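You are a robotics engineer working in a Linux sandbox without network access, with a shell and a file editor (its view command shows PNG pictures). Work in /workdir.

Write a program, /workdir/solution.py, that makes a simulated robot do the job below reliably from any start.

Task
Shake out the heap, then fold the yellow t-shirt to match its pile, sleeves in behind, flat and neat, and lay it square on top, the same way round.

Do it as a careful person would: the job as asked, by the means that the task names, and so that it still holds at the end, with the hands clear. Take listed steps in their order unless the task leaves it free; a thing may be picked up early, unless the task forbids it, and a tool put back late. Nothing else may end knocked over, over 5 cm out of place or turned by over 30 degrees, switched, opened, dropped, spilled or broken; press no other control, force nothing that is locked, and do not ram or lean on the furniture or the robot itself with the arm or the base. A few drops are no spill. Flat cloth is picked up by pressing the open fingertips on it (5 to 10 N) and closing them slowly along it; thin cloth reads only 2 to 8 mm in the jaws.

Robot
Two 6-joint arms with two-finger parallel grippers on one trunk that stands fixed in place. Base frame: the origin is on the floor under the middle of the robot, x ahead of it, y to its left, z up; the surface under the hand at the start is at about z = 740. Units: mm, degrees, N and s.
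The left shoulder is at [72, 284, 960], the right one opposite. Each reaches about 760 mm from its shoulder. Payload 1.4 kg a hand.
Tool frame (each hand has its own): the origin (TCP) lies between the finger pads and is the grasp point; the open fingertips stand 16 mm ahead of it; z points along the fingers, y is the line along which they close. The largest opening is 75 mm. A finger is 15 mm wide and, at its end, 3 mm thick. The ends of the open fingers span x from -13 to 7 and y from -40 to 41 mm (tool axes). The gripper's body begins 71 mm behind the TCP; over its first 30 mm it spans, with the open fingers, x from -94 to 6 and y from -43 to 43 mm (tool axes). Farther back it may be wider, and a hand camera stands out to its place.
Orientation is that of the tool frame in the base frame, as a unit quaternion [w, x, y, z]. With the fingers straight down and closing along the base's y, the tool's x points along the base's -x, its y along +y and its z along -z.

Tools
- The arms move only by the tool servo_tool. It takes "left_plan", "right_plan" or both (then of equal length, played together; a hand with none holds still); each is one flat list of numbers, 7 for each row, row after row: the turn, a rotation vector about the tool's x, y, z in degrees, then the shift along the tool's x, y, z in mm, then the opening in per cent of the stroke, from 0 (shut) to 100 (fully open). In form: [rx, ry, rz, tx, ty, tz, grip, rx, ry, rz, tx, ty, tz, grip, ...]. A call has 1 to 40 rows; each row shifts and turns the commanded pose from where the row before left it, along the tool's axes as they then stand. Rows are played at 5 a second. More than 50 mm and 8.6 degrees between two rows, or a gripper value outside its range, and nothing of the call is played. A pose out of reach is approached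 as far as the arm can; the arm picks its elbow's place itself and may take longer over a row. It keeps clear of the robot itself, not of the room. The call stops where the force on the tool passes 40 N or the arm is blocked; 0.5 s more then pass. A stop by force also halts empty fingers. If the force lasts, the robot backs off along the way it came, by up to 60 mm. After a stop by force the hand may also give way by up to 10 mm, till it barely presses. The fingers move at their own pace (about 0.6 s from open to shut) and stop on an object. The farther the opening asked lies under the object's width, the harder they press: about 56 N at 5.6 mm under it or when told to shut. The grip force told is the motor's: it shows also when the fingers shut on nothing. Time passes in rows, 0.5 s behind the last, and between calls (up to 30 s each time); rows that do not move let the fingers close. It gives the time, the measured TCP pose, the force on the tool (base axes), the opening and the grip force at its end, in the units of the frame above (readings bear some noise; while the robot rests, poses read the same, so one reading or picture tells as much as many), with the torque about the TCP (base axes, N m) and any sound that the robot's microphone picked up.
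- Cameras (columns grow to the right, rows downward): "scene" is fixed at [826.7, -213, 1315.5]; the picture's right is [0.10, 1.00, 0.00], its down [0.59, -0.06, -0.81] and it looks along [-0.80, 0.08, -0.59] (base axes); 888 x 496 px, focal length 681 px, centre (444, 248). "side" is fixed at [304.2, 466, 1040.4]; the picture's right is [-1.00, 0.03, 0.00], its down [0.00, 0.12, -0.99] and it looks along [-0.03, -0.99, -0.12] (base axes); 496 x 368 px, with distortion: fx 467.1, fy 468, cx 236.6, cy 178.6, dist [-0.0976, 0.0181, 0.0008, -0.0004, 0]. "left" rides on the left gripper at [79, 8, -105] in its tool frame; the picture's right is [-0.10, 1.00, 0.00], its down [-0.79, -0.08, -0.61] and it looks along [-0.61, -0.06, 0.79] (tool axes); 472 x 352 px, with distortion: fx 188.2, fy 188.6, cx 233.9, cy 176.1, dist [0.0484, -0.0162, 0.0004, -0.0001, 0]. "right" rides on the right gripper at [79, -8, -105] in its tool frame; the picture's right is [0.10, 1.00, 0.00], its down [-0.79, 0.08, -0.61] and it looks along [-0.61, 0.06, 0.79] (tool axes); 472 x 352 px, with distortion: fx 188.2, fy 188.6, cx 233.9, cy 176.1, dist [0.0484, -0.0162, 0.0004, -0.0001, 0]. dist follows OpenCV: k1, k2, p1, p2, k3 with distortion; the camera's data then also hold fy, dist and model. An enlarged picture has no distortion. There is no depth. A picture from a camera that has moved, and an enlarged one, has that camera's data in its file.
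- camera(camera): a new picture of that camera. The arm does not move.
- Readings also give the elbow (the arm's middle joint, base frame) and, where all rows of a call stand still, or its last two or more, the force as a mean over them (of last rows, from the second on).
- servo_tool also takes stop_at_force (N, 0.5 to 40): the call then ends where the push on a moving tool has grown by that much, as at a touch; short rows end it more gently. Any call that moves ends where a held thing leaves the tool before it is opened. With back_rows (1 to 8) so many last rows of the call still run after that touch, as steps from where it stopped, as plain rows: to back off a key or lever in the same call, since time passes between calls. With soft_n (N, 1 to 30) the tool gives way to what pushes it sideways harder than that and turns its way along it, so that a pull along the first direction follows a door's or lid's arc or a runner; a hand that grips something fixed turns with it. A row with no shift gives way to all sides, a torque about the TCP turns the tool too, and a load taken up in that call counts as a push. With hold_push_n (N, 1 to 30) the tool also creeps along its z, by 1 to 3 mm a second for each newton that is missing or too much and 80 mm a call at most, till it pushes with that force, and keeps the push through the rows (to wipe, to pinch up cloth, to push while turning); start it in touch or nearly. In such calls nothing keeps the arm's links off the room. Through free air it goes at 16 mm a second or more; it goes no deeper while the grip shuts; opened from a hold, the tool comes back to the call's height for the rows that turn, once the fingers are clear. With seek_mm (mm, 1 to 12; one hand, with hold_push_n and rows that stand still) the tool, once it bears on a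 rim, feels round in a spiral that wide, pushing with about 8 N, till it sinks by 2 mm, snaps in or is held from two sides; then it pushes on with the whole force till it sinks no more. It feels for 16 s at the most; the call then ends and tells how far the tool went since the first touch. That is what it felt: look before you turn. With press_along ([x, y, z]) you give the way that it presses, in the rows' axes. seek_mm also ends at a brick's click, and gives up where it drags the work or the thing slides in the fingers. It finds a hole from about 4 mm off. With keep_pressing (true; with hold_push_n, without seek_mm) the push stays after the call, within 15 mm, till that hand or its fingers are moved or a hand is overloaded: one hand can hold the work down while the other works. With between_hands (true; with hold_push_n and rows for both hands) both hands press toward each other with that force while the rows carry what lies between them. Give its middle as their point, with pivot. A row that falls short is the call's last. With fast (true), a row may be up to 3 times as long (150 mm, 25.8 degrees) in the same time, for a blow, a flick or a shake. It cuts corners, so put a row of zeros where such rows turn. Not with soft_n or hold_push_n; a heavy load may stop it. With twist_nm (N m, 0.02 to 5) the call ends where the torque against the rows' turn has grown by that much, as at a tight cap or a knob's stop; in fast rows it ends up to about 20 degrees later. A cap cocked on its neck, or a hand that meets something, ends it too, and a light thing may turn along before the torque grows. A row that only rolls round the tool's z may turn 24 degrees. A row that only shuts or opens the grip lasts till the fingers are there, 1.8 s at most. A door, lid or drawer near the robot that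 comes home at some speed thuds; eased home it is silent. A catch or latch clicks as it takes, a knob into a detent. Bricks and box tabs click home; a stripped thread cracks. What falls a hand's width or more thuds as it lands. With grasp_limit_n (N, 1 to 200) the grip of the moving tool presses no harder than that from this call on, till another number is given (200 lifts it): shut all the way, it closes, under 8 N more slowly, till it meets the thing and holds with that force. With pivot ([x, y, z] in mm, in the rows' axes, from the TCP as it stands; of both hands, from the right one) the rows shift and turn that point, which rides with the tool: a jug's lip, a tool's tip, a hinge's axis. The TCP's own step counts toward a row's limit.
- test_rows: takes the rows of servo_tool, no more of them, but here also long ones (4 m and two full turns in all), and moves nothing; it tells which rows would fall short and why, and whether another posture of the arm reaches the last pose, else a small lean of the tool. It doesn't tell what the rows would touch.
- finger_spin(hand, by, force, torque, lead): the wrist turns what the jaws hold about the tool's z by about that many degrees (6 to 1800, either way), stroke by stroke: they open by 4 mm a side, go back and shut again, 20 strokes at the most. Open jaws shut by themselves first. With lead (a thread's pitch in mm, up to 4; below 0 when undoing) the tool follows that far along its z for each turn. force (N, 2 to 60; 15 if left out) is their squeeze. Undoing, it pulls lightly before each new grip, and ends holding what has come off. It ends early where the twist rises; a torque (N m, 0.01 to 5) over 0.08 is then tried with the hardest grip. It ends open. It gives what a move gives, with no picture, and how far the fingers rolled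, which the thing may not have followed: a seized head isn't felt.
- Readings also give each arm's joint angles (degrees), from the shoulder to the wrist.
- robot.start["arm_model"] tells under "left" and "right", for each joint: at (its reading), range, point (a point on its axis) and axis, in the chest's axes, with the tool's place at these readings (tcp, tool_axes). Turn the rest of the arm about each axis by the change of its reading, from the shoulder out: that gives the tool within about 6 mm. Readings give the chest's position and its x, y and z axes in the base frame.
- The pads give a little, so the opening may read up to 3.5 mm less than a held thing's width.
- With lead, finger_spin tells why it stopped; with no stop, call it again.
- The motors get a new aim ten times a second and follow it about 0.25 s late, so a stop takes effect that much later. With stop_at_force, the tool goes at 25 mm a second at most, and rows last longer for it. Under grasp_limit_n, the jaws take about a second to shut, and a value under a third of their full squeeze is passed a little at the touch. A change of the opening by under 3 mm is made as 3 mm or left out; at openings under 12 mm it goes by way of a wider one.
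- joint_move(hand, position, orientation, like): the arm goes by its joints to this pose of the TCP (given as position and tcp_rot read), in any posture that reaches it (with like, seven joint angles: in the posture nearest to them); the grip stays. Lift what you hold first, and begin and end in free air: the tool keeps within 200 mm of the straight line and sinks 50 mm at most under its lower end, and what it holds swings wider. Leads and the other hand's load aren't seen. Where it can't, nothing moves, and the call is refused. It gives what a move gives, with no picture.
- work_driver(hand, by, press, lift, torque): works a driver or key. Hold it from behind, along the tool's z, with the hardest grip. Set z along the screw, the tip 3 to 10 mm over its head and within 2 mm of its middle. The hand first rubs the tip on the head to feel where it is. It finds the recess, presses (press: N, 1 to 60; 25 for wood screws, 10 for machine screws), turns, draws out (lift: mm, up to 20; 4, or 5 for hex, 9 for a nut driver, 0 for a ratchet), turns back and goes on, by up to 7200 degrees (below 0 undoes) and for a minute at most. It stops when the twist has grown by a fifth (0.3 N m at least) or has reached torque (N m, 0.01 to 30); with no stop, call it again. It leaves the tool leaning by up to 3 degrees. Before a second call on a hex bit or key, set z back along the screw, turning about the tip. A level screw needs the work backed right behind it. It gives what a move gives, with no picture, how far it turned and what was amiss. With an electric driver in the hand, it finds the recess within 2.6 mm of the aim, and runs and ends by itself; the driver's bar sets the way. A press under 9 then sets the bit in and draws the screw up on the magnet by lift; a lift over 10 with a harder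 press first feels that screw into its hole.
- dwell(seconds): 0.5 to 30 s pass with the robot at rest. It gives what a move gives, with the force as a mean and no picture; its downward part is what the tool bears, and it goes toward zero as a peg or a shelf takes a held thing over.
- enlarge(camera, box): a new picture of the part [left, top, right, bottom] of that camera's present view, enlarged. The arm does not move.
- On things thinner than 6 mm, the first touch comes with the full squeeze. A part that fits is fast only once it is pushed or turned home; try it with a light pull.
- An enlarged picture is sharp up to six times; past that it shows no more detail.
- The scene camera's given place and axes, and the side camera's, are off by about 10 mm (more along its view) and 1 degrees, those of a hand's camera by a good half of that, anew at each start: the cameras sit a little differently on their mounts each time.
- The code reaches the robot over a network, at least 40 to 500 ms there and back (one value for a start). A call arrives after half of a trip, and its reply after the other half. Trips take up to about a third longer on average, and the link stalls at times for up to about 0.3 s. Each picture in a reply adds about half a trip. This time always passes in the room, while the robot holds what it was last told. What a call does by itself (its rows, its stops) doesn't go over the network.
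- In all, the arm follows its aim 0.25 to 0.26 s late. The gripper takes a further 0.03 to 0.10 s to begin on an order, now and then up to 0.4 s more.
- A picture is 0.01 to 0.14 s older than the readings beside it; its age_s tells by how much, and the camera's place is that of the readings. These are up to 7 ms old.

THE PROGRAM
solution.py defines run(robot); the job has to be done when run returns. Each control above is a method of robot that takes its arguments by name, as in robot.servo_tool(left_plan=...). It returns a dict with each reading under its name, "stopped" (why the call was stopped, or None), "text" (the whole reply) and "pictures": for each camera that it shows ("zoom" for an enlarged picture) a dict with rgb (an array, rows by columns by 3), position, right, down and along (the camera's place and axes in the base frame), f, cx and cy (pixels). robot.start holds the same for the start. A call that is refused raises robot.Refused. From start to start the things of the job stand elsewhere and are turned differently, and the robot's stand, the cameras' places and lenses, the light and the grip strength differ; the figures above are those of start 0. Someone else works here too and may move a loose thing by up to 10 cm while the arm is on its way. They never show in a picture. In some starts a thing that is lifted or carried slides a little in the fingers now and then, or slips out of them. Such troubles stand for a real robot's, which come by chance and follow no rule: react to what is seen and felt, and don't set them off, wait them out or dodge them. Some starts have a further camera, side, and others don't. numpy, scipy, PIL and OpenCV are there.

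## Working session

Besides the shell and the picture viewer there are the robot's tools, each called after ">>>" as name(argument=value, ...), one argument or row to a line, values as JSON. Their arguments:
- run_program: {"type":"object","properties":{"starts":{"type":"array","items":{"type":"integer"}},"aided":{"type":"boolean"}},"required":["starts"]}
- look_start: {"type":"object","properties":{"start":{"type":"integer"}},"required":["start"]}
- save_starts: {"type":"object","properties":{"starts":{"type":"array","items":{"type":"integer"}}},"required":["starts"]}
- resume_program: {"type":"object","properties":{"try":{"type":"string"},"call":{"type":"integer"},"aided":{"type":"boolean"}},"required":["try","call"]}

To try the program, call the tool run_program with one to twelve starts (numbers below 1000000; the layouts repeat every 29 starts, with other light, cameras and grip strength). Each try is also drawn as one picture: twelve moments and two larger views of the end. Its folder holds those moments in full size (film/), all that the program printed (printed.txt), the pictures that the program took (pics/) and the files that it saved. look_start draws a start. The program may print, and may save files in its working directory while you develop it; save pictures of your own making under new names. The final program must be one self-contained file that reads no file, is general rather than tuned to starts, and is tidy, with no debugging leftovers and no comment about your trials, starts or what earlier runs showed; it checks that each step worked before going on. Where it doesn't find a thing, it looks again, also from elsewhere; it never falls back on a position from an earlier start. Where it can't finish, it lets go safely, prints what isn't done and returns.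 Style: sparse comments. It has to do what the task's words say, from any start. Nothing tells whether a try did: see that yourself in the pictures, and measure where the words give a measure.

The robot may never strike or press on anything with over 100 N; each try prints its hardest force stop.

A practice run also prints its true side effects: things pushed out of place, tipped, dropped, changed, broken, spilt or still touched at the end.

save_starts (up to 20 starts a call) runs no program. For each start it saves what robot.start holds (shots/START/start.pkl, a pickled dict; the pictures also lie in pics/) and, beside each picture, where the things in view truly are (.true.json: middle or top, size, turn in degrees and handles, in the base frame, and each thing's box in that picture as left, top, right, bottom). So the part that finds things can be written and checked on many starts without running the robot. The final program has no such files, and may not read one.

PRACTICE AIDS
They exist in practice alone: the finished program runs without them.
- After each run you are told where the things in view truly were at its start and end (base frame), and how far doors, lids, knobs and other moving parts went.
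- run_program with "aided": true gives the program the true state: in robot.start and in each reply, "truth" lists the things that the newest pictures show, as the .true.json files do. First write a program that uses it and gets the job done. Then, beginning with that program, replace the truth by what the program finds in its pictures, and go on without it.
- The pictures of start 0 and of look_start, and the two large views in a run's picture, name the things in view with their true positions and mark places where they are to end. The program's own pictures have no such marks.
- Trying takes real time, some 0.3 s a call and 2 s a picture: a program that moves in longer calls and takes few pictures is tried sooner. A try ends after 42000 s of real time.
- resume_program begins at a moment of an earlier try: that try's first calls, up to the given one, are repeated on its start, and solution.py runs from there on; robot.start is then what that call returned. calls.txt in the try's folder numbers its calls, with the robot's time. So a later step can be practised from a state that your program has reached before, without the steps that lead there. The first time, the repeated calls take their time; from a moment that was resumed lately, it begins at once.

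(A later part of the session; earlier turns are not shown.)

```bash
cd /workdir/dev; cat p_job.py
```

```text
# ---------------------------------------------------------------- pushing a stack

GYRATION = 77.0
BALANCE = np.array([-10, 8, 0, -8])


def as_complex(xy):
    return xy[0] + 1j * xy[1]


def as_point(z):
    return np.stack([np.real(z), np.imag(z)], -1)


def pushed(middle, collar, size, side, lever, travel):
    """A stack pushed on one side, lever mm left of where it balances: its middle and collar, and the finger's place and way (all complex)."""
    turn = -travel * lever / GYRATION ** 2
    facing = collar * 1j ** side
    middle = middle + travel * np.sinc(turn / 2 / np.pi) * facing * np.exp(1j * (turn / 2 - lever / 370))
    facing = facing * np.exp(1j * turn)
    return middle, collar * np.exp(1j * turn), middle + facing * (1j * (lever + BALANCE[side]) - 8 - size[1 - side % 2] / 2), facing


def best_push(pile, goal, mm, degrees, margin):
    """The first of at most two pushes that bring the pile nearest to goal, or None if it is near enough."""
    pushes = np.array(list(itertools.product(range(4), range(-54, 55, 9), range(30, 230, 15)))).T

    def miss(middle, collar):
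        return (abs(middle - as_complex(goal.middle)) / mm) ** 2 + (np.angle(collar / as_complex(goal.collar), deg=True) / degrees) ** 2

    def outcomes(*place):
        cost = 0.7 + (pushes[2] / 250) ** 2
        for share in (0, 0.5, 1):
            middle, collar, finger, facing = pushed(*place, pile.size, *pushes[:2], share * pushes[2])
            out = finger - as_complex(BASE["right"])
            askew = abs(np.angle(facing / out, deg=True)) > np.interp(abs(out), [560, 700], [100, 45])
            cost = cost + 1e4 * (askew | (abs(out) > 718) | (share * sample(margin, as_point(middle)) < share * 58))
        return middle, collar, cost

    now = as_complex(pile.middle), as_complex(pile.collar)
    middle, collar, cost = outcomes(*now)
    allowed = np.nonzero(cost < 1e4)[0]
    *later, more = outcomes(middle[allowed, None], collar[allowed, None])
    totals = cost[allowed] + np.minimum(miss(middle, collar)[allowed], (more + miss(*later)).min(1))
    return pushes[:, allowed[totals.argmin()]] if len(allowed) and totals.min() < miss(*now) else None


# ---------------------------------------------------------------- the job

WIDTH, OVER, PLUMP = 164.0, 17.0, (16.0, -4.0)


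class Job(Hands):
    home, stacked, chance = None, False, np.random.default_rng(0)

    def spot(self, along, inset):
        return self.along * along + self.into * (self.edge + inset)

    def learn_bench(self):
        views = self.calibrate()
        self.note("views", "cal", views)
        top, raised = TopView(views), TopView(views, 30)
        surface = pieces(grown(grown(top.surely_table, -4), 4))[0]
        self.front = front_edge(surface)
        self.into, self.along, self.edge = self.front[:2], left_of(self.front[:2]), self.front[2]
        self.margin = -distances(inside(cv2.convexHull(outline(surface).astype(np.float32))[:, 0]))
        found = [m for m in pieces(raised.cloth, 9000) if (raised.yellow & m).sum() > 0.7 * m.sum()]
        if len(found) < 2:
            raise Failed("the heap and the pile were not both found")
        pile = max(found, key=lambda m: Box(m, self.into).fill + (raised.blue & m).sum() * 1e-3)
        heap = next(m for m in found if m is not pile)
        self.middle = GRID[heap].mean(0)
        clutter = ~top.table & (top.quality > 0.2) & (GRID @ self.into > self.edge + 50) & (GRID @ self.along < self.middle @ self.along)
        self.clutter = grown(grown(clutter & ~grown(heap, 45), -6), 6)
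        self.home = self.pile = self.find(GRID[pile].mean(0), self.level)

    def find(self, xy, height, collar=None):
        """Measures a folded stack near xy, looking again from elsewhere if it is not well in view."""
        for aside in (0, 0, 90, -180):
            xy = xy + aside * self.along
            try:
                views = self.inspect(xy)
                self.note("views", "find", views)
                box = measure(views, xy, height, collar)
            except Failed:
                continue
            self.note("box", box)
            cut_off = len(box.hidden) > 200
            if np.linalg.norm(box.middle - xy) < 70 and min(box.size) > 135 and not cut_off:
                return box
            xy = box.middle + 30 * unit(box.hidden.mean(0) - box.middle) if cut_off else box.middle
        raise Failed("the folded shirts are not to be seen")

    def map_shirt(self):
        top = TopView(self.views, 4)
        found = pieces(top.cloth & ~grown(self.clutter, 10) & ~grown(self.pile.mask, 14), 9000)
        if found:
            self.mask = min(found, key=lambda m: np.linalg.norm(GRID[m] - self.middle, axis=1).min())
            self.middle, self.print_up = GRID[self.mask].mean(0), (top.red & self.mask).sum() > 40
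            self.cloth = GRID[self.mask & (GRID @ self.into > self.edge + 6)]
        return bool(found)

    def look_at_shirt(self, xy=None):
        self.middle = self.middle if xy is None else xy
        for xy in (self.middle, self.spot(60, 150), self.spot(250, 200)):
            self.views = self.survey(xy)
            self.note("views", "shirt", self.views)
            if self.map_shirt():
                if self.mask.sum() * CELL ** 2 > 55000:
                    align(self.views, self.mask)
                    self.map_shirt()
                return self.note("checkpoint")
        raise Failed("the shirt is not to be seen")

    def release(self):
        """Puts down what the hands hold and clears them."""
        held = [h for h in BASE if self.grip[h] < 5 and self.holding(h) and self.target(h)[0][2] > TABLE + 170]
        with suppress(Failed):
            if held:
                self.put_down(held)
        self.go(**{h: [(None, None, 60, 2)] for h in BASE})
        for clear in (lambda: self.rise(*BASE), self.clear_left, lambda: self.park("right"), self.clear_left):
            with suppress(Failed):
                clear()

    def put_down(self, hands):
        self.take_line()
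        for free in set(BASE) - set(hands):
            self.park(free)
            self.apart = 0
        rows = [self.line(self.spot(along, 140), height, self.into) for along, height in ((230, 470), (40, 170), (-30, 40))]
        self.go(speed=40, **{h: self.both(rows)[h] for h in hands})

    def attempt(self, step, *arguments):
        """Runs a step, and tells whether it went through; after a failure the hands are clear."""
        try:
            step(*arguments)
            return True
        except Failed as failure:
            self.note("FAILED", failure)
            self.release()
            return False

    # -- the pile

    def find_pile(self, xy, collar):
        self.pile = self.find(xy, self.level, collar if self.stacked else None)

    def draw_pile(self, goal, within):
        for _ in range(3):
            if np.linalg.norm(self.pile.middle - goal) < within:
                return
            self.attempt(self.draw, self.pile.middle, goal)
            self.find_pile(goal, self.pile.collar)

    def push_pile(self, goal, mm, degrees):
        for _ in range(6):
            push = best_push(self.pile, goal, mm, degrees, self.margin)
            if push is None:
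                return
            place = as_complex(self.pile.middle), as_complex(self.pile.collar)
            middle, collar, finger, facing = (as_point(z) for z in pushed(*place, self.home.size, *push[:2], np.linspace(0, push[2], 8)))
            self.note("push", push, uv(middle[-1]), 45 - heading(collar[-1]))
            self.attempt(self.shunt, list(zip(finger, facing)))
            self.find_pile(middle[-1], collar[-3])

    def put_pile_back(self):
        self.find_pile(self.pile.middle, self.pile.collar)
        self.note("checkpoint")
        self.push_pile(self.home.moved(self.home.middle + 12 * self.into, 0), 22, 14)
        self.note("checkpoint")
        self.draw_pile(self.home.middle, 45)
        if np.linalg.norm(self.pile.middle - self.home.middle) > 45 or abs(self.pile.turn_to(self.home)) > 27:
            raise Failed("the pile is not back in its place")

    def make_room(self):
        """Pushes the pile along the table, as far as it can be fetched from, if it stands where the shirt has to lie."""
        for shift in np.arange(350 - (GRID[self.pile.mask] @ self.along).min(), 35, -10):
            goal = self.pile.middle + shift * self.along
            if np.linalg.norm(goal - BASE["right"][:2]) < 730 and sample(self.margin, goal[None])[0] > 72:
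                return self.push_pile(self.pile.moved(goal, 0), 26, 40)

    # -- shaking out

    def first_free(self, inset, width, room):
        """How far along the table a line across it keeps that much room to the other things."""
        for along in range(-140, 100, 10):
            if not sample(self.clutter, np.linspace(self.spot(along - room, inset), self.spot(along - room, inset + width), 40)).any():
                return along
        raise Failed("there is no room for the shirt")

    def lane(self):
        """The way of the held edge as the shirt is drawn out: between the pile and the other things, and within reach."""
        wide = np.interp(self.apart, [300, 380], [0, 1])
        along, inset, angle, length = -95 + 25 * wide, 190 - np.clip(self.edge - 340, 10, 65) * wide, 14 - 11 * wide, HEM[1] - 68 * wide
        limit, across = (GRID[self.pile.mask] @ self.along).min() + 15, toward(heading(self.into) - angle)
        first = max(self.first_free(inset - 150, 380, 94), min(along, limit - length - 25))
        for along, depth, spare in itertools.product(np.arange(first, 90, 15), np.arange(inset, 120, -20), (65, 25)):
            end, back = self.spot(along, depth), left_of(across)
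            run = np.clip(limit - along, length + 25, length + spare)
            steps = (run, length + 50), (run - 12, length - 50), (length * 0.6, length * 0.42), (50, 28), (0, 6), (-10, 60)
            rows = [self.line(end + back * short, height, across) for short, height in steps]
            if all(lean_for("left", *row["left"][:2], self.front) is not None for row in rows[:-1]) and self.possible(**self.both(rows)):
                self.note("lane", uv(end), run, self.apart)
                self.middle = end + back * length / 2
                return rows[:-1]
        raise Failed("there is no room to lay the shirt out")

    def lift(self, over, height):
        """Raises what both hands hold; a left hand that stands under the right arm first draws back."""
        self.take_line()
        left, right = (self.target(h)[0] for h in BASE)
        self.apart, shift = max(self.apart, 190), np.r_[(over - (left + right)[:2] / 2) * 0.3, 140]
        low, halfway = (self.line(over - shift[:2], z, unit(self.into + unit((right - left)[:2]))) for z in (70, 280))
        straight = {"left": (left + shift, None, None), "right": (right + shift, None, None)}
        ways = [self.both([first, halfway, self.line(over, height, self.into)]) for first in (straight, low)]
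        self.go(speed=55, **max(ways, key=lambda way: min(22, self.room(**way))))

    def shake_and_lay(self, step):
        """Lifts what both hands hold, stretches and shakes it, and draws it out over the table, away from the pile."""
        over = self.spot(230, np.clip(555 - self.edge, 145, 200))
        self.lift(over, HEM[1] + 40)
        self.stretch(over, HEM[1] + 40, self.into, step)
        self.note("hung", *BASE)
        if not self.holding(*BASE):
            raise Failed("the shirt slipped out of the fingers")
        self.go(speed=140, turn=20, **self.both([self.line(over, HEM[1] + z, self.into) for z in (120, 25, 120, 25, 50)]))
        rows = self.lane()
        self.go(speed=25, **self.both(rows[:1]))
        self.go(speed=42, **self.both(rows[1:]))
        self.note("laid", *BASE)

    def leave_shirt(self):
        across = unit((self.position("right") - self.position("left"))[:2])
        self.let_go(left=-0.9 * unit(left_of(across) + 0.5 * across), right=-0.9 * left_of(across))
        self.clear_left()

    def take_ends(self, way, depth=23, forward=0.0):
        left, right = extreme(self.cloth, -way - forward * self.into, depth), extreme(self.cloth, way, depth)
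        self.pinch(left=Grip(left, toward(radial("left", left) + 90), 0, 25), right=Grip(right, way, 0, 45, -40))

    def change_hands(self):
        """Swings the right hand's end of the laid shirt round the left hand's; then each hand takes what the other held."""
        pivot = self.spot(-30, 50)
        radius = min(self.apart - 25, (GRID[self.pile.mask] @ self.along).min() - 25)
        arc = [at(pivot + radius * toward(heading(self.along) - angle), height) for angle, height in ((72, 60), (50, 110), (28, 90), (12, 40), (4, 8))]
        path = [(p, (10, 0, self.target("right")[1][2]), None) for p in arc]
        self.go(speed=30, left=[(at(pivot, 8), None, None)], right=path[:1])
        self.let_go(left=-0.5 * self.into)
        self.clear_left()
        self.go(speed=35, right=path[1:])
        self.let_go(right=-0.5 * self.into)
        self.look_at_shirt(self.spot(140, 150))
        self.take_ends(-self.along, 34, 0.35)

    def open_heap(self, way, turn):
        """Shakes the shirt out by its two ends along way; with turn, once more with the ends in the other hands."""
        self.take_ends(way)
        self.shake_and_lay(50)
        if turn:
            self.change_hands()
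            self.shake_and_lay(50)
        self.let_go(left=np.zeros(2), right=-0.4 * self.along)
        self.clear_left()

    def print_faces(self, way):
        red = np.vstack([v.on_plane(np.argwhere((classes(v)[..., 2] > 0.5) & v.clear)[:, ::-1], 25) for v in self.views]) - self.middle
        red = red[np.linalg.norm(red, axis=1) < 120]
        return len(red) > 15 and np.median(red @ way) > 0

    def take_corners(self, down):
        """Takes the two corners at the end that down points to."""
        far = -left_of(down)
        end = self.cloth[self.cloth @ down > (self.cloth @ down).max() - 130]
        near = from_rim(self.mask, from_rim(self.mask, extreme(end, down - far, 60), -far, 31), down, 17)
        self.pinch(left=Grip(near, down - 0.2 * far), right=Grip(extreme(end, down + far, 28), down + 0.35 * far, 11, 25, -20))

    def take_tips(self):
        """Takes the likeliest pair of tips that the hands reach; a little chance keeps a poor choice from repeating."""
        pairs = sorted(tip_pairs(self.mask, self.along), key=lambda pair: pair[0] + 0.8 * self.chance.random())
        for (_, tips), slant in itertools.product(pairs[:2 if self.middle @ self.into > self.edge + 170 else 4], (1.0, 0.5)):
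            left, right = sorted(tips, key=lambda tip: tip @ (self.into - slant * self.along))
            first, second = cap(self.cloth, left, 46), cap(self.cloth, right, 36)
            turn = np.clip(1.3 * wrap(heading(right - left) - heading(self.into)), -45, 80)
            with suppress(OutOfReach):
                return self.pinch(left=Grip(first, left - first, 0, 90), right=Grip(second, right - second, 11, 60, turn))
        raise OutOfReach("no two tips of the shirt are within reach")

    def lay_again(self, shape):
        """Lifts a heap by its two ends, an open shirt by the end that hung lowest, and a tangled one by two of its tips."""
        hem_first = shape.down @ self.along > 0.8 and shape.misfit(POINTS[:, 1] > 230) < 5
        neck_first = shape.down @ self.along < -0.8 and shape.error < 10 and shape.share > 0.8
        try:
            if shape.share < 0.3:
                return self.open_heap(unit(self.into - self.along), not self.print_faces(-self.along))
            if neck_first and self.print_up:
                return self.open_heap(shape.across, True)
            if hem_first or neck_first:
                self.take_corners(shape.down if hem_first else self.along)
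            else:
                self.take_tips()
        except OutOfReach:
            way = self.spot(150, 120) - self.middle
            return self.slide(self.middle, self.middle + unit(way) * np.clip(np.linalg.norm(way), 50, 150), heading(way) + 90, 0)
        self.shake_and_lay(20)
        self.leave_shirt()

    def flatten(self):
        """Lays the shirt out until it lies flat on its face, with its neck toward the pile."""
        for tries in range(24):
            self.look_at_shirt()
            shape = fit_shirt(self.mask, heading(self.along))
            sleeves = min(self.half_width(shape, sign, 60, 170) for sign in (1, -1))
            self.note("fit", shape.misfit(PART != "sleeve"), sleeves, shape.misfit(POINTS[:, 1] > 230), shape.share, self.print_up, uv(shape.neck), uv(shape.down * 100), shape.error)
            flat = shape.misfit(PART != "sleeve") < 6.5 + tries / 8 and shape.share > 0.88 and sleeves > 165
            if flat and not self.print_up and shape.down @ self.along < -0.8:
                return shape
            self.attempt(self.lay_again, shape)
        raise Failed("the shirt could not be laid out flat")

    # -- folding

    def half_width(self, shape, sign, top, bottom):
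        """How far the cloth reaches out on one side, between two levels below the neck."""
        across, down = (shape.local(GRID[self.mask]) * [sign, 1]).T
        return np.percentile([across[abs(down - level) < 5].max(initial=0) for level in range(top, bottom, 10)], 70)

    def fold_edge(self, shape, sign, xy, normal, line, arch, rise):
        """Takes the edge at xy and turns it over a line that far from the shirt's middle."""
        self.note("edge", uv(xy), shape.local(xy), line)
        self.pinch(right=Grip(xy, normal, 11, 35, -35))
        across, down = shape.local(self.position("right")[:2] - self.shift["right"]) * [sign, 1]
        self.note("held at", across, down)
        self.turn_over(sign * shape.across, shape.place((sign * (2 * line - across), down - rise)) + self.shift["right"], arch)

    def drag(self, shape, way, turn, lead):
        """Slides the shirt by a point ahead of its middle and so far to one side that it also turns; gives its new place."""
        self.note("drag", uv(way), turn)
        before, length = self.middle, np.linalg.norm(way)
        per_mm = np.degrees(length / (135 ** 2 + lead ** 2))
        lever = np.clip(turn / per_mm, -90, 90) * abs(unit(way) @ shape.across)
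        start = before + unit(way) * lead - left_of(unit(way)) * lever
        spin = rot(UP, lever * per_mm)[:2, :2]
        self.attempt(self.slide, start, before + way + spin @ (start - before), heading(shape.down), lever * per_mm)
        self.look_at_shirt(before + way)
        return Shape(self.middle + spin @ (shape.neck - before), spin @ shape.down)

    def bring_to_front(self, shape, side):
        """Draws the shirt to the table's front edge, where both hands reach it; side is the one that still lies open."""
        limit = (GRID[self.pile.mask] @ self.along).min()
        least = self.first_free(20, 200, 30) + HEM[1] / 2
        goal = self.spot(np.clip(limit - 225, least, max(least + 45, 115)), 108)
        for _ in range(2):
            way = goal - shape.place((0, HEM[1] / 2))
            if np.linalg.norm(way) > 30:
                shape = refit(self.drag(shape, way, wrap(heading(-self.along) - heading(shape.down)), 70), self.mask, [side])
        return shape

    def fold_side(self, shape, sign, line, first):
        """Turns one side in: first the corner of the hem, then the sleeve, which takes the rest along."""
        corners = 0
        for _ in range(6):
            outward, local = sign * shape.across, shape.local(GRID[self.mask]) * [sign, 1]
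            sleeve, skirt = (local[:, 0] > 135) & (local[:, 1] < 215), (local[:, 0] > 112) & (local[:, 1] > 320)
            overhang = self.edge + 14 - (GRID[self.mask][sleeve | skirt] @ self.into).min(initial=1e4)
            self.note("side", sign, sleeve.sum(), skirt.sum(), overhang, [self.half_width(shape, sign, a, a + 60) for a in (50, 140, 230, 320)], uv(shape.neck), uv(shape.down * 100))
            if overhang > 0:
                shape = refit(self.drag(shape, (overhang + 18) * self.into, 0, 80), self.mask, [sign, -sign] if first else [sign])
                continue
            if skirt.sum() >= 40 and corners < 3:
                corner = extreme(GRID[self.mask][local[:, 1] > 280], outward + 0.8 * shape.down, 28)
                self.attempt(self.fold_edge, shape, sign, corner, unit(outward + 0.25 * shape.down), WIDTH / 2 - 1 - 7 * corners, 1.0, 18)
                corners += 1
            elif sleeve.sum() >= 60:
                normal = unit(outward - 0.17 * shape.down)
                self.attempt(self.fold_edge, shape, sign, extreme(GRID[self.mask][sleeve], normal, 28), normal, line, 0.8, 8)
            else:
                return shape
            self.look_at_shirt()
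            shape = refit(shape, self.mask, [-sign]) if first else shape
        raise Failed("a side of the shirt would not stay folded")

    def fold_in_half(self, strip, neck):
        """Takes the strip by its shoulders and turns the collar end over onto the hem end."""
        down, far = -strip.collar, strip.across * np.sign(strip.across @ self.into)
        levels = self.cloth @ down
        top, hem = np.percentile(levels, [0.2, 99])
        shoulders, skirt = (np.percentile(self.cloth[abs(levels - level) < 20] @ far, [2, 98]) for level in (top + 60, hem - 60))
        self.pinch(**{h: Grip(from_rim(self.mask, down * (top + 60) + far * side, -down, 14), -down, 11, 30, 30) for h, side in zip(BASE, shoulders + [18, -18])})
        pull = down * np.clip((self.spot(-5, 100) @ down - hem), -100, 0)
        held = {h: self.position(h)[:2] - self.shift[h] for h in BASE}
        aside = dict(zip(BASE, (skirt - shoulders).mean() + np.array([-7, 1])))
        goals = {h: xy + self.shift[h] + pull + down * (top + hem + OVER - 2 * xy @ down) + far * aside[h] for h, xy in held.items()}
        self.note("half", hem - top, shoulders, skirt, uv(pull), *[(round(xy @ down - top), round(xy @ far)) for xy in held.values()])
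        self.turn_over_with_both(down, pull, goals)

    def fold_sides(self, shape):
        far = np.sign(shape.across @ self.into)
        shape = self.bring_to_front(self.fold_side(shape, -far, WIDTH / 2, True), far)
        shape = self.fold_side(shape, far, np.clip(WIDTH - self.half_width(shape, -far, 60, 200), 73, 91), False)
        self.note("box", Box(self.mask, -shape.down))
        return shape

    def matches(self, box):
        return box.fill > 0.86 and np.abs(box.size - self.home.size - PLUMP).max() < 32

    def fold(self):
        """Folds the shirt, and begins anew while it does not match the pile."""
        for rounds_left in (2, 1, 0):
            shape = self.flatten()
            with suppress(Failed):
                shape = self.fold_sides(shape)
                if rounds_left and abs(Box(self.mask, shape.down).size - self.home.size - PLUMP)[0] > 30:
                    continue
                pack = self.halve(shape)
                if not rounds_left or self.matches(pack) and len(pack.red) > 40:
                    return pack
        raise Failed("the shirt could not be folded")

    def halve(self, shape):
        for _ in range(3):
            strip = Box(self.mask, -shape.down)
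            self.attempt(self.fold_in_half, strip, refit(shape, self.mask, []).neck)
            self.look_at_shirt(strip.middle - 90 * strip.collar)
            if Box(self.mask, strip.collar).size[1] < HEM[1] - 60:
                return self.find(self.middle, 22, -strip.collar)
        raise Failed("the shirt could not be folded in half")

    # -- stacking

    def draw_onto(self, pack, pile):
        """Takes the folded shirt by the ends of its fold and draws it up over the pile's collar edge, low so that it stays shut."""
        self.mask, self.cloth = pack.mask, GRID[pack.mask]
        pack = pack.moved(pack.place(0, max(0, 192 - pack.size[1]) / 2), 0)
        near = pack.across * np.sign(pack.across @ -self.into)
        out = {"left": near, "right": -near}
        self.pinch(**{h: Grip(extreme(self.cloth, out[h] - pack.collar, 30) - 4 * out[h], 0.15 * out[h] - pack.collar, 10, 20) for h in BASE})
        local = {h: np.array([pack.across, pack.collar]) @ (self.position(h)[:2] - self.shift[h] + 5 * out[h] - pack.middle) for h in BASE}
        self.note("held at", local["left"], local["right"])
        rows, travel = [], np.linalg.norm(pile.middle - pack.middle)
        for short, height in ((travel - 12, 10), (215, 50), (160, 66), (110, 80), (60, 90), (25, 66), (5, 32), (-4, 14)):
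            box = pack.between(pile, min(1.0, (travel - short) / (travel - 100)))
            box.middle = box.middle + (short - (box.middle - pile.middle) @ pile.collar) * pile.collar
            rows.append(self.pair({h: at(box.place(*local[h]) + self.shift[h], self.level + height) for h in BASE}, pack.turn_to(box)))
        self.go(speed=24, **self.both(rows))
        self.stacked, self.level = True, self.level + 32
        self.note("laid", *BASE)
        self.note("snap")
        self.let_go(**{h: unit(0.4 * out[h] - pile.collar) for h in BASE})
        self.clear_left()

    def stack(self, pack):
        """Both hands are needed to move the folded shirt, so the pile is brought to where both reach."""
        before = self.pile
        self.find_pile(before.middle, before.collar)
        if np.linalg.norm(self.pile.middle - before.middle) > 30:
            self.home = self.home.moved(self.home.middle + self.pile.middle - before.middle, before.turn_to(self.pile))
        beside = pack.middle - 240 * pack.collar
        beside += self.into * max(0, self.edge + 100 - beside @ self.into)
        self.draw_pile(self.spot(beside @ self.along + 45, 105), 45)
        self.push_pile(pack.moved(beside + 100 * (self.along + self.into), 0), 130, 12)
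        self.draw_pile(beside, 28)
        self.note("checkpoint")
        for _ in range(3):
            pack = self.find(pack.middle, 22, pack.collar)
            if max(pack.size) < 250 and np.linalg.norm(pack.middle - self.pile.middle) > 150:
                self.attempt(self.draw_onto, pack, self.pile)
            if self.stacked:
                return
        raise Failed("the folded shirt could not be laid on its pile")
```

```bash
cd /workdir/dev; cat p_hands.py
```

```text
# ---------------------------------------------------------------- handling cloth

def tool_axes(closing, tilt=(0.0, 0.0)):
    """Fingers down and closing along a heading, then tilted by a horizontal vector of degrees."""
    return turned(np.r_[-left_of(tilt), 0]) @ rot(UP, closing - 90) @ rot(Y, 180)


SPAN, FLIP = 425.0, 25.0
Grip = namedtuple("Grip", "xy normal scoop tolerance turn", defaults=(0, 30.0, 0.0))
Bite = namedtuple("Bite", "p R opening shift scoop")


class Hands(Rig):
    shift, level = {}, 40.0

    def level_poses(self, hand, p, closings):
        """Poses at p with both fingertips level, for each closing heading and tilt, and how awkward each one is."""
        closing, tilt = (a.ravel() for a in np.meshgrid(closings, np.arange(-64, 65, 4.0), indexing="ij"))
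        R = rot(UP, closing - 90) @ rot(Y, 180 - tilt)
        p = p + np.outer(7.5 * np.abs(np.sin(np.radians(tilt))), UP)
        roll = inverse(hand, p, R)[0][5]
        good = reachable(hand, p, R, self.front) & (slack(hand, p - 20 * UP, R) > 3) & (slack(hand, p + 50 * UP, R) > 3) & (abs(roll) < 104)
        cost = (tilt / 35) ** 2 + (roll / 200) ** 2 + (np.maximum(BEAM + 70 - (p + R @ BULK[0])[:, 0], 0) / 30) ** 2
        return p, R, closing, roll, np.where(good, cost, np.inf)

    def pinch_poses(self, hand, grip):
        """Level poses that close along the grip's normal or near it and leave room to turn."""
        xy = grip.xy + self.front[:2] * max(0, self.front[2] + 18 - grip.xy @ self.front[:2])
        p, R, closing, roll, cost = self.level_poses(hand, at(xy), heading(grip.normal) + np.arange(0, 360, 7.5))
        return p, R, cost + (wrap(closing - heading(grip.normal), 180) / grip.tolerance) ** 2 + (np.maximum(abs(roll - grip.turn) - 105, 0) / 30) ** 2

    def poses_like(self, hand, wanted, first, last):
        """Poses at last whose stance also reaches first, and how far each one is from the wanted axes."""
        stances = np.mgrid[-32:73:8, -48:49:8, -104:105:13].reshape(3, -1)
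        before, R = (axes_of(hand, p, stances) for p in (first, last))
        parts = last + BULK @ np.swapaxes(R, 1, 2)
        grazing = (sample(grown(self.clutter, 35), parts[..., :2]) > 0) & (parts[..., 2] < TABLE + 120)
        good = reachable(hand, first, before, self.front) & reachable(hand, last, R, self.front) & ~grazing.any(1)
        return np.tile(last, (len(R), 1)), R, np.where(good, np.sum((before - wanted) ** 2 * [1, 3, 1], axis=(1, 2)), np.inf)

    def choose_poses(self, options):
        """Of each hand's poses, the least awkward ones that keep the arms apart and off the beam."""
        def rated(hand, cost, p, R):
            return cost + (max(0, 14 - beam_gap(skeleton(hand, p, R))) / 9) ** 2, skeleton(hand, p + 62 * UP, R), (p, R)

        ranked = [[rated(h, cost[k], p[k], R[k]) for k in np.argsort(cost)[:200] if np.isfinite(cost[k])] for h, (p, R, cost) in options.items()]
        for option in sorted(itertools.product(*ranked), key=lambda poses: sum(pose[0] for pose in poses)):
            _, arms, poses = zip(*option)
            if len(arms) == 1 or clearance(arms) > 20:
                return dict(zip(options, poses))
        raise OutOfReach("the cloth lies out of reach")

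    def bite(self, p, R, normal, scoop, deeper):
        """How to close on the cloth. The inner fingertip stays and pins it; in a scoop the outer one starts on the table beyond its edge."""
        way = R[:2, 1] * np.sign(R[:2, 1] @ normal + 1e-6)
        if not scoop:
            return Bite(p - np.r_[normal * deeper, 0], R, 26.0, -way * 11 * min(1.0, 2 * way @ normal), False)
        rims = [min(54, to_rim(grown(self.mask, 4), p[:2], side * way)) for side in (1, -1)]
        if sum(rims) <= 60:
            return Bite(p + np.r_[way * (rims[0] - rims[1]) / 2 - normal * deeper, 0], R, sum(rims) + 10, np.zeros(2), True)
        way, outer, inner = way * np.sign(rims[1] - rims[0] + 1), min(*rims, 32) + 4 - deeper, scoop + deeper
        tilted = rot(np.r_[left_of(way), 0], 8 - deeper / 2) @ R
        return Bite(p + np.r_[way * (outer - inner) / 2, 3], tilted, outer + inner, -way * (outer + inner - 5) / 2, True)

    def approach(self, poses, grips, above):
        paths = {}
        for h, (p, stance) in poses.items():
            now, hover = self.target(h)[0], 90 if h == "right" else max(above, 55)
            lifted, over = (np.r_[now[:2], max(now[2], p[2] + hover)], None, None), (p + hover * UP, stance, grips[h])
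            paths[h] = [lifted, over if h == "right" else lifted, over, (p + above * UP, None, None)]
        self.go(speed=75, turn=16, **paths)

    def aim(self, hand, p, height):
        """The command that brings the hovering hand over p, by its own camera and its tracking error."""
        shift, agreement = misplacement(self.view(hand), self.mask, p[:2], height)
        lag, self.shift[hand] = self.lag(hand), shift
        self.note("aim", hand, shift, agreement, lag)
        if agreement < 0.6:
            raise Failed("the cloth is not where it was seen")
        return p + np.r_[shift - lag[:2], 0]

    def depth(self, hand, p, extra):
        """How far below a surface the hand is commanded so as to press on it: the arm is softer the farther it reaches."""
        return np.interp(np.linalg.norm((p - BASE[hand])[:2]), [220, 350, 700], [4, 9 + extra, 24 + extra])

    def pressing(self, hand, p, depth):
        """The command that presses at p; a stretched arm would slide outward."""
        out = (p - BASE[hand])[:2]
        return p - np.r_[unit(out) * min(19, depth * np.interp(np.linalg.norm(out), [420, 560, 700], [0.1, 0.5, 0.62])), depth]

    def press(self, points, extra=0.0):
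        """Sets the fingertips down until the soft arm gives way, and tells how deep each hand is then commanded."""
        depth = {h: self.depth(h, p, extra) for h, p in points.items()}
        paths = {h: [(p + 8 * UP, None, None), (self.pressing(h, p, depth[h]), None, None, 3)] for h, p in points.items()}
        for _ in range(4):
            self.go(speed=18, **paths)
            short = [h for h in points if self.lag(h)[2] < min(11, self.depth(h, points[h], 0) + 3) and self.force(h)[2] < 12]
            if not short:
                break
            depth.update({h: 1.2 * depth[h] + 4 for h in short})
            paths = {h: [(self.pressing(h, p, depth[h]), None, None, 2)] for h, p in points.items()}
        return depth

    def pinch(self, **grips):
        """Takes the cloth at its edge; a hand that misses bites deeper, and at last with both fingertips on it."""
        chosen, empty = self.choose_poses({h: self.pinch_poses(h, grip) for h, grip in grips.items()}), list(grips)
        for deeper in (0, 7, 12):
            self.close_on({h: self.bite(*chosen[h], unit(grips[h].normal), grips[h].scoop * (deeper < 10), deeper) for h in empty})
            empty = [h for h in grips if self.opening(h) < 1.5]
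            if not empty:
                return
        raise Failed("the fingers did not catch the cloth")

    def close_on(self, bites):
        width = {h: b.opening / 0.75 for h, b in bites.items()}
        meet = {h: np.r_[b.shift, 0] for h, b in bites.items()}
        camera = min((b.R @ BULK[0])[2] for b in bites.values())
        self.approach({h: (b.p, stance_of(h, b.p, b.R)) for h, b in bites.items()}, width, np.clip(85 - camera, 34, 70))
        points = {h: self.aim(h, b.p, 8 if b.scoop else 3) for h, b in bites.items()}
        depth = self.press(points, 3)
        self.note("pressed", *points)
        lead = {h: b.scoop * abs(left_of((b.p - BASE[h])[:2]) @ unit(b.shift) / 600) ** 2 for h, b in bites.items()}
        steps = ((0.35, 0.6, 0), (0.7, 1, 2), (1, 0.8, 0), (1, 0.3, 3))
        self.go(**{h: [(self.pressing(h, p + meet[h] * (k + ahead * lead[h]), depth[h] + sink), None, width[h] * max(0, 1 - 1.2 * k))
                       for k, ahead, sink in steps] for h, p in points.items()})
        self.note("closed", *points)
        self.go(**{h: [(p + meet[h] + 12 * UP, None, 0)] for h, p in points.items()})
        self.note("pinched", *points)

    def holding(self, *hands):
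        return all(self.opening(h) > 0.6 for h in hands)

    def tilted(self, hand, p, tilt, turn=0.0):
        """The stance at p that keeps the present closing heading, turned, and tilts the fingers."""
        return stance_of(hand, p, tool_axes(self.closing(hand) + turn, tilt))

    def let_go(self, width=36, **away):
        """Opens a little and draws the fingers off, each hand its given way, and up."""
        steps = ((2, 0, 0.6), (6, 0, 1), (22, 3, 1), (32, 20, 1), (34, 70, 1))
        self.go(**{h: [(self.target(h)[0] + np.r_[way * a, b], None, width * c) for a, b, c in steps] for h, way in away.items()})

    def closing(self, hand):
        R = axes_of(hand, *self.target(hand))
        upright = turned(np.degrees(np.arccos(-R[2, 2])) * unit(np.cross(R[:, 2], -UP))) @ R
        return heading(upright[:2, 1])

    def upright(self, hand, p, closing, most=20):
        """A stance with the fingers down; the left hand leans away from the right arm when it comes near."""
        stance = stance_of(hand, p, tool_axes(closing))
        if hand == "right":
            return stance
        return 30, np.interp(p[:2] @ self.along, [-40, 100], [-25, 0]), np.clip(stance[2], -30, most)

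    def pair(self, points, turn):
        """Poses for both hands close together, leaning apart as far as they must."""
        inward = unit((points["left"] - points["right"])[:2])
        for lean in range(0, 40, 4):
            stances = {"left": np.add(self.upright("left", points["left"], self.closing("left") + turn, 100), (lean, 0, 0)),
                       "right": self.tilted("right", points["right"], inward * lean, turn)}
            poses = {h: within_reach(h, points[h], stances[h], self.front) for h in BASE}
            if clearance([skeleton(h, p, axes_of(h, p, stance)) for h, (p, stance) in poses.items()]) > 16:
                break
        return {h: (*pose, None) for h, pose in poses.items()}

    def take_line(self):
        """Notes how far apart the hands hold the cloth and how they stand to the line between them."""
        line = (self.position("right") - self.position("left"))[:2]
        self.apart = np.linalg.norm(line)
        self.twist = {h: self.closing(h) - heading(line) for h in BASE}

    def line(self, middle, height, across):
        """Both hands holding the cloth along across, which points from the left hand to the right."""
        points = {h: at(middle + side * across * self.apart / 2, height) for h, side in zip(BASE, (-1, 1))}
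        return {h: (p, self.upright(h, p, heading(across) + self.twist[h]), None) for h, p in points.items()}

    def both(self, rows):
        return {h: [row[h] for row in rows] for h in BASE}

    def stretch(self, middle, height, across, step):
        """Draws the hands apart until the cloth holds them back."""
        while self.apart < SPAN:
            self.apart = min(self.apart + step, SPAN)
            self.go(**self.both([self.line(middle, height, across)]))
            span = np.linalg.norm(self.position("left") - self.position("right"))
            self.note("stretch", self.apart, span)
            if np.linalg.norm(self.target("left")[0] - self.target("right")[0]) > span + 16 or not self.holding(*BASE):
                self.apart = span + 2
                break

    def clear_left(self):
        p = self.target("left")[0]
        self.go(speed=90, turn=18, left=[(0.5 * (p + PARKED["left"]) + 30 * UP, (25, 0, 0), None), (PARKED["left"], (10, 0, 0), 100)])

    def turn_over(self, outward, goal, arch, floor=13):
        """Carries the edge in the right hand over to goal in an arch, turning the hand as the cloth turns."""
        start = self.position("right")[:2]
        turn = np.clip(-2 * wrap(self.closing("right") - heading(outward), 180), -60, 60)
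        height = arch * np.linalg.norm(goal - start) / 2
        points = [at(start + (goal - start) * (1 - np.cos(a)) / 2, floor + max(0, height - floor + 3) * np.sin(a)) for a in np.radians([40, 70, 100, 130, 160, 180])]
        self.go(speed=35, turn=14, right=[(p, self.tilted("right", p, outward * 40 * k, turn * k), None) for p, k in zip(points, (0.1, 0.3, 0.55, 0.8, 1, 1))])
        self.note("folded", "right")
        self.let_go(right=-outward)

    def turn_over_with_both(self, down, pull, goals):
        """Lifts the edge in both hands, draws the cloth back by pull, and carries the edge over to the goals."""
        flip = rot(np.r_[left_of(down), 0], FLIP)
        ends = self.choose_poses({h: self.poses_like(h, flip @ axes_of(h, *self.target(h)), at(goals[h], 20), at(goals[h] + 62 * down, 40)) for h in BASE})
        paths = {}
        for h, (end, R) in ends.items():
            start, stance = self.position(h)[:2] + pull, self.target(h)[1]
            way, change = goals[h] - start, stance_of(h, end, R) - stance
            paths[h] = [(at(start + 16 * down - back, 62), None, None) for back in (pull, 0)]
            for a in np.radians([65, 95, 125, 150, 168, 180]):
                share = (1 - np.cos(a)) / 2
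                paths[h].append((at(start + way * share, 20 + (0.37 * way @ down - 20) * np.sin(a)), stance + change * share, None))
        self.go(speed=32, **paths)
        self.note("halved", *BASE)
        self.let_go(26, left=1.8 * down, right=1.8 * down)
        self.clear_left()

    def slide(self, start, goal, closing, turn, height=4.0, extra=3.0):
        """Presses the open fingertips on cloth and slides it over the table, turning it."""
        closings = np.arange(0, 360, 5.0)
        steps = [self.level_poses("right", at(start + (goal - start) * k, height), closings + turn * k) for k in np.linspace(0, 1, 7)]
        costs = np.array([cost.reshape(len(closings), -1) for *_, cost in steps])
        rolls = np.take_along_axis(np.array([step[3] for step in steps]).reshape(costs.shape), costs.argmin(2)[..., None], 2)[..., 0]
        totals = costs.min(2).sum(0) + (wrap(closings - closing, 180) / 15) ** 2 + np.where(np.abs(np.diff(rolls, axis=0)).max(0) > 90, np.inf, 0)
        if np.isinf(totals.min()):
            raise OutOfReach("the cloth cannot be slid that far")
        picks = totals.argmin() * costs.shape[2] + costs[:, totals.argmin()].argmin(1)
        poses = [(p[k], stance_of("right", p[k], R[k])) for (p, R, *_), k in zip(steps, picks)]
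        self.approach({"right": poses[0]}, {"right": 100}, 30)
        lag = self.lag("right") * [1, 1, 0]
        depth = self.press({"right": poses[0][0] - lag}, extra)["right"]
        self.note("pressed", "right")
        depths = depth * np.array([self.depth("right", p, extra) for p, _ in poses]) / self.depth("right", poses[0][0], extra)
        self.go(speed=22, turn=8, right=[(self.pressing("right", p, d), stance, None) for (p, stance), d in zip(poses[1:], depths[1:])])
        self.go(right=[(self.target("right")[0] + np.r_[goal - self.position("right")[:2], 0], None, None)])
        self.note("slid", "right")
        self.go(right=[(at(goal, height + 15), None, None), (at(goal, height + 90), None, None)])

    def rise(self, *hands):
        low = [h for h in hands if self.target(h)[0][2] < TABLE + 110]
        if low:
            self.go(**{h: [(at(self.target(h)[0], 150), None, None)] for h in low})

    def draw(self, start, goal):
        """Draws the pile by the flat of a finger, set short of its middle to keep the hand's body off it, and feels its height."""
        out = start - BASE["right"][:2]
        p, way = at(start - unit(out) * np.clip(np.linalg.norm(out) - 705, 32, 50), self.level), np.r_[goal - start, 0]
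        self.rise("right")
        self.go(right=[(p + 80 * UP, (58, 0, 90), 0), (p + 20 * UP, None, None)])
        self.press({"right": p}, 18)
        self.note("on pile", "right")
        end = self.position("right") + way + 6 * UP
        self.go(speed=16, right=[(self.target("right")[0] + way, None, None)])
        self.go(speed=16, right=[(self.target("right")[0] + (end - self.position("right")) * [1, 1, 0], None, None)])
        self.note("drawn", "right")
        self.go(right=[(end + 12 * UP, None, None), (end + 110 * UP, (30, 0, 45), 100)])
        self.level = end[2] - TABLE

    def shunt(self, points):
        """Pushes along the table with the shut fingertips, through points with the way they face, and backs off."""
        roll = np.copysign(90, np.mean([wrap(heading(facing) - radial("right", xy)) for xy, facing in points]))

        def pose(xy, facing, short, height):
            reach = np.linalg.norm(xy - BASE["right"][:2])
            side = np.interp(reach, [520, 680], [26, 3]) * np.sin(np.radians(heading(facing) - radial("right", xy)))
            return at(xy - short * facing, height), (np.interp(reach, [450, 700], [32, 58]), side, roll), 0

        self.rise("right")
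        self.go(right=[pose(*points[0], 50, 130), pose(*points[0], 42, 36)])
        self.go(speed=16, right=[pose(*points[0], 38, 12), pose(*points[0], 26, 7)])
        self.note("behind", "right")
        lag = self.lag("right")
        points = [(xy - lag[:2], facing) for xy, facing in points]
        with suppress(Stopped):
            self.go(speed=14, turn=5, guard=14, right=[pose(*point, 0, 5.5 - 0.8 * lag[2]) for point in points])
        self.note("pushed", "right")
        end = min(points, key=lambda point: np.linalg.norm(point[0] - self.position("right")[:2]))[1]
        self.go(right=[pose(self.target("right")[0][:2], end, *back) for back in ((30, 12), (60, 60), (80, 150))])

    def survey(self, xy, near=-190, far=170):
        """Views from above of the table around xy."""
        head, radius = radial("right", xy), np.linalg.norm(xy - BASE["right"][:2])
        radii = np.clip(np.linspace(radius + near + 30, radius + far - 110, 3 if far - near > 300 else 2), 220, 500)
        self.rise("right")
        return [self.look("right", polar("right", head, r, 1000), (0, 0, 0)) for r in radii]

    def inspect(self, xy):
        """Two views of a small thing, from its left and from its right."""
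        distance = np.linalg.norm(xy - BASE["right"][:2])
        radius, spread = np.interp(distance, [270, 460, 790], [190, 370, 540]), np.degrees(85 / distance)
        self.rise("right")
        return [self.look("right", polar("right", radial("right", xy) + side * spread, radius, 1000), (0, 0, 0)) for side in (-1, 1)]

    def note(self, *what):
        pass
```

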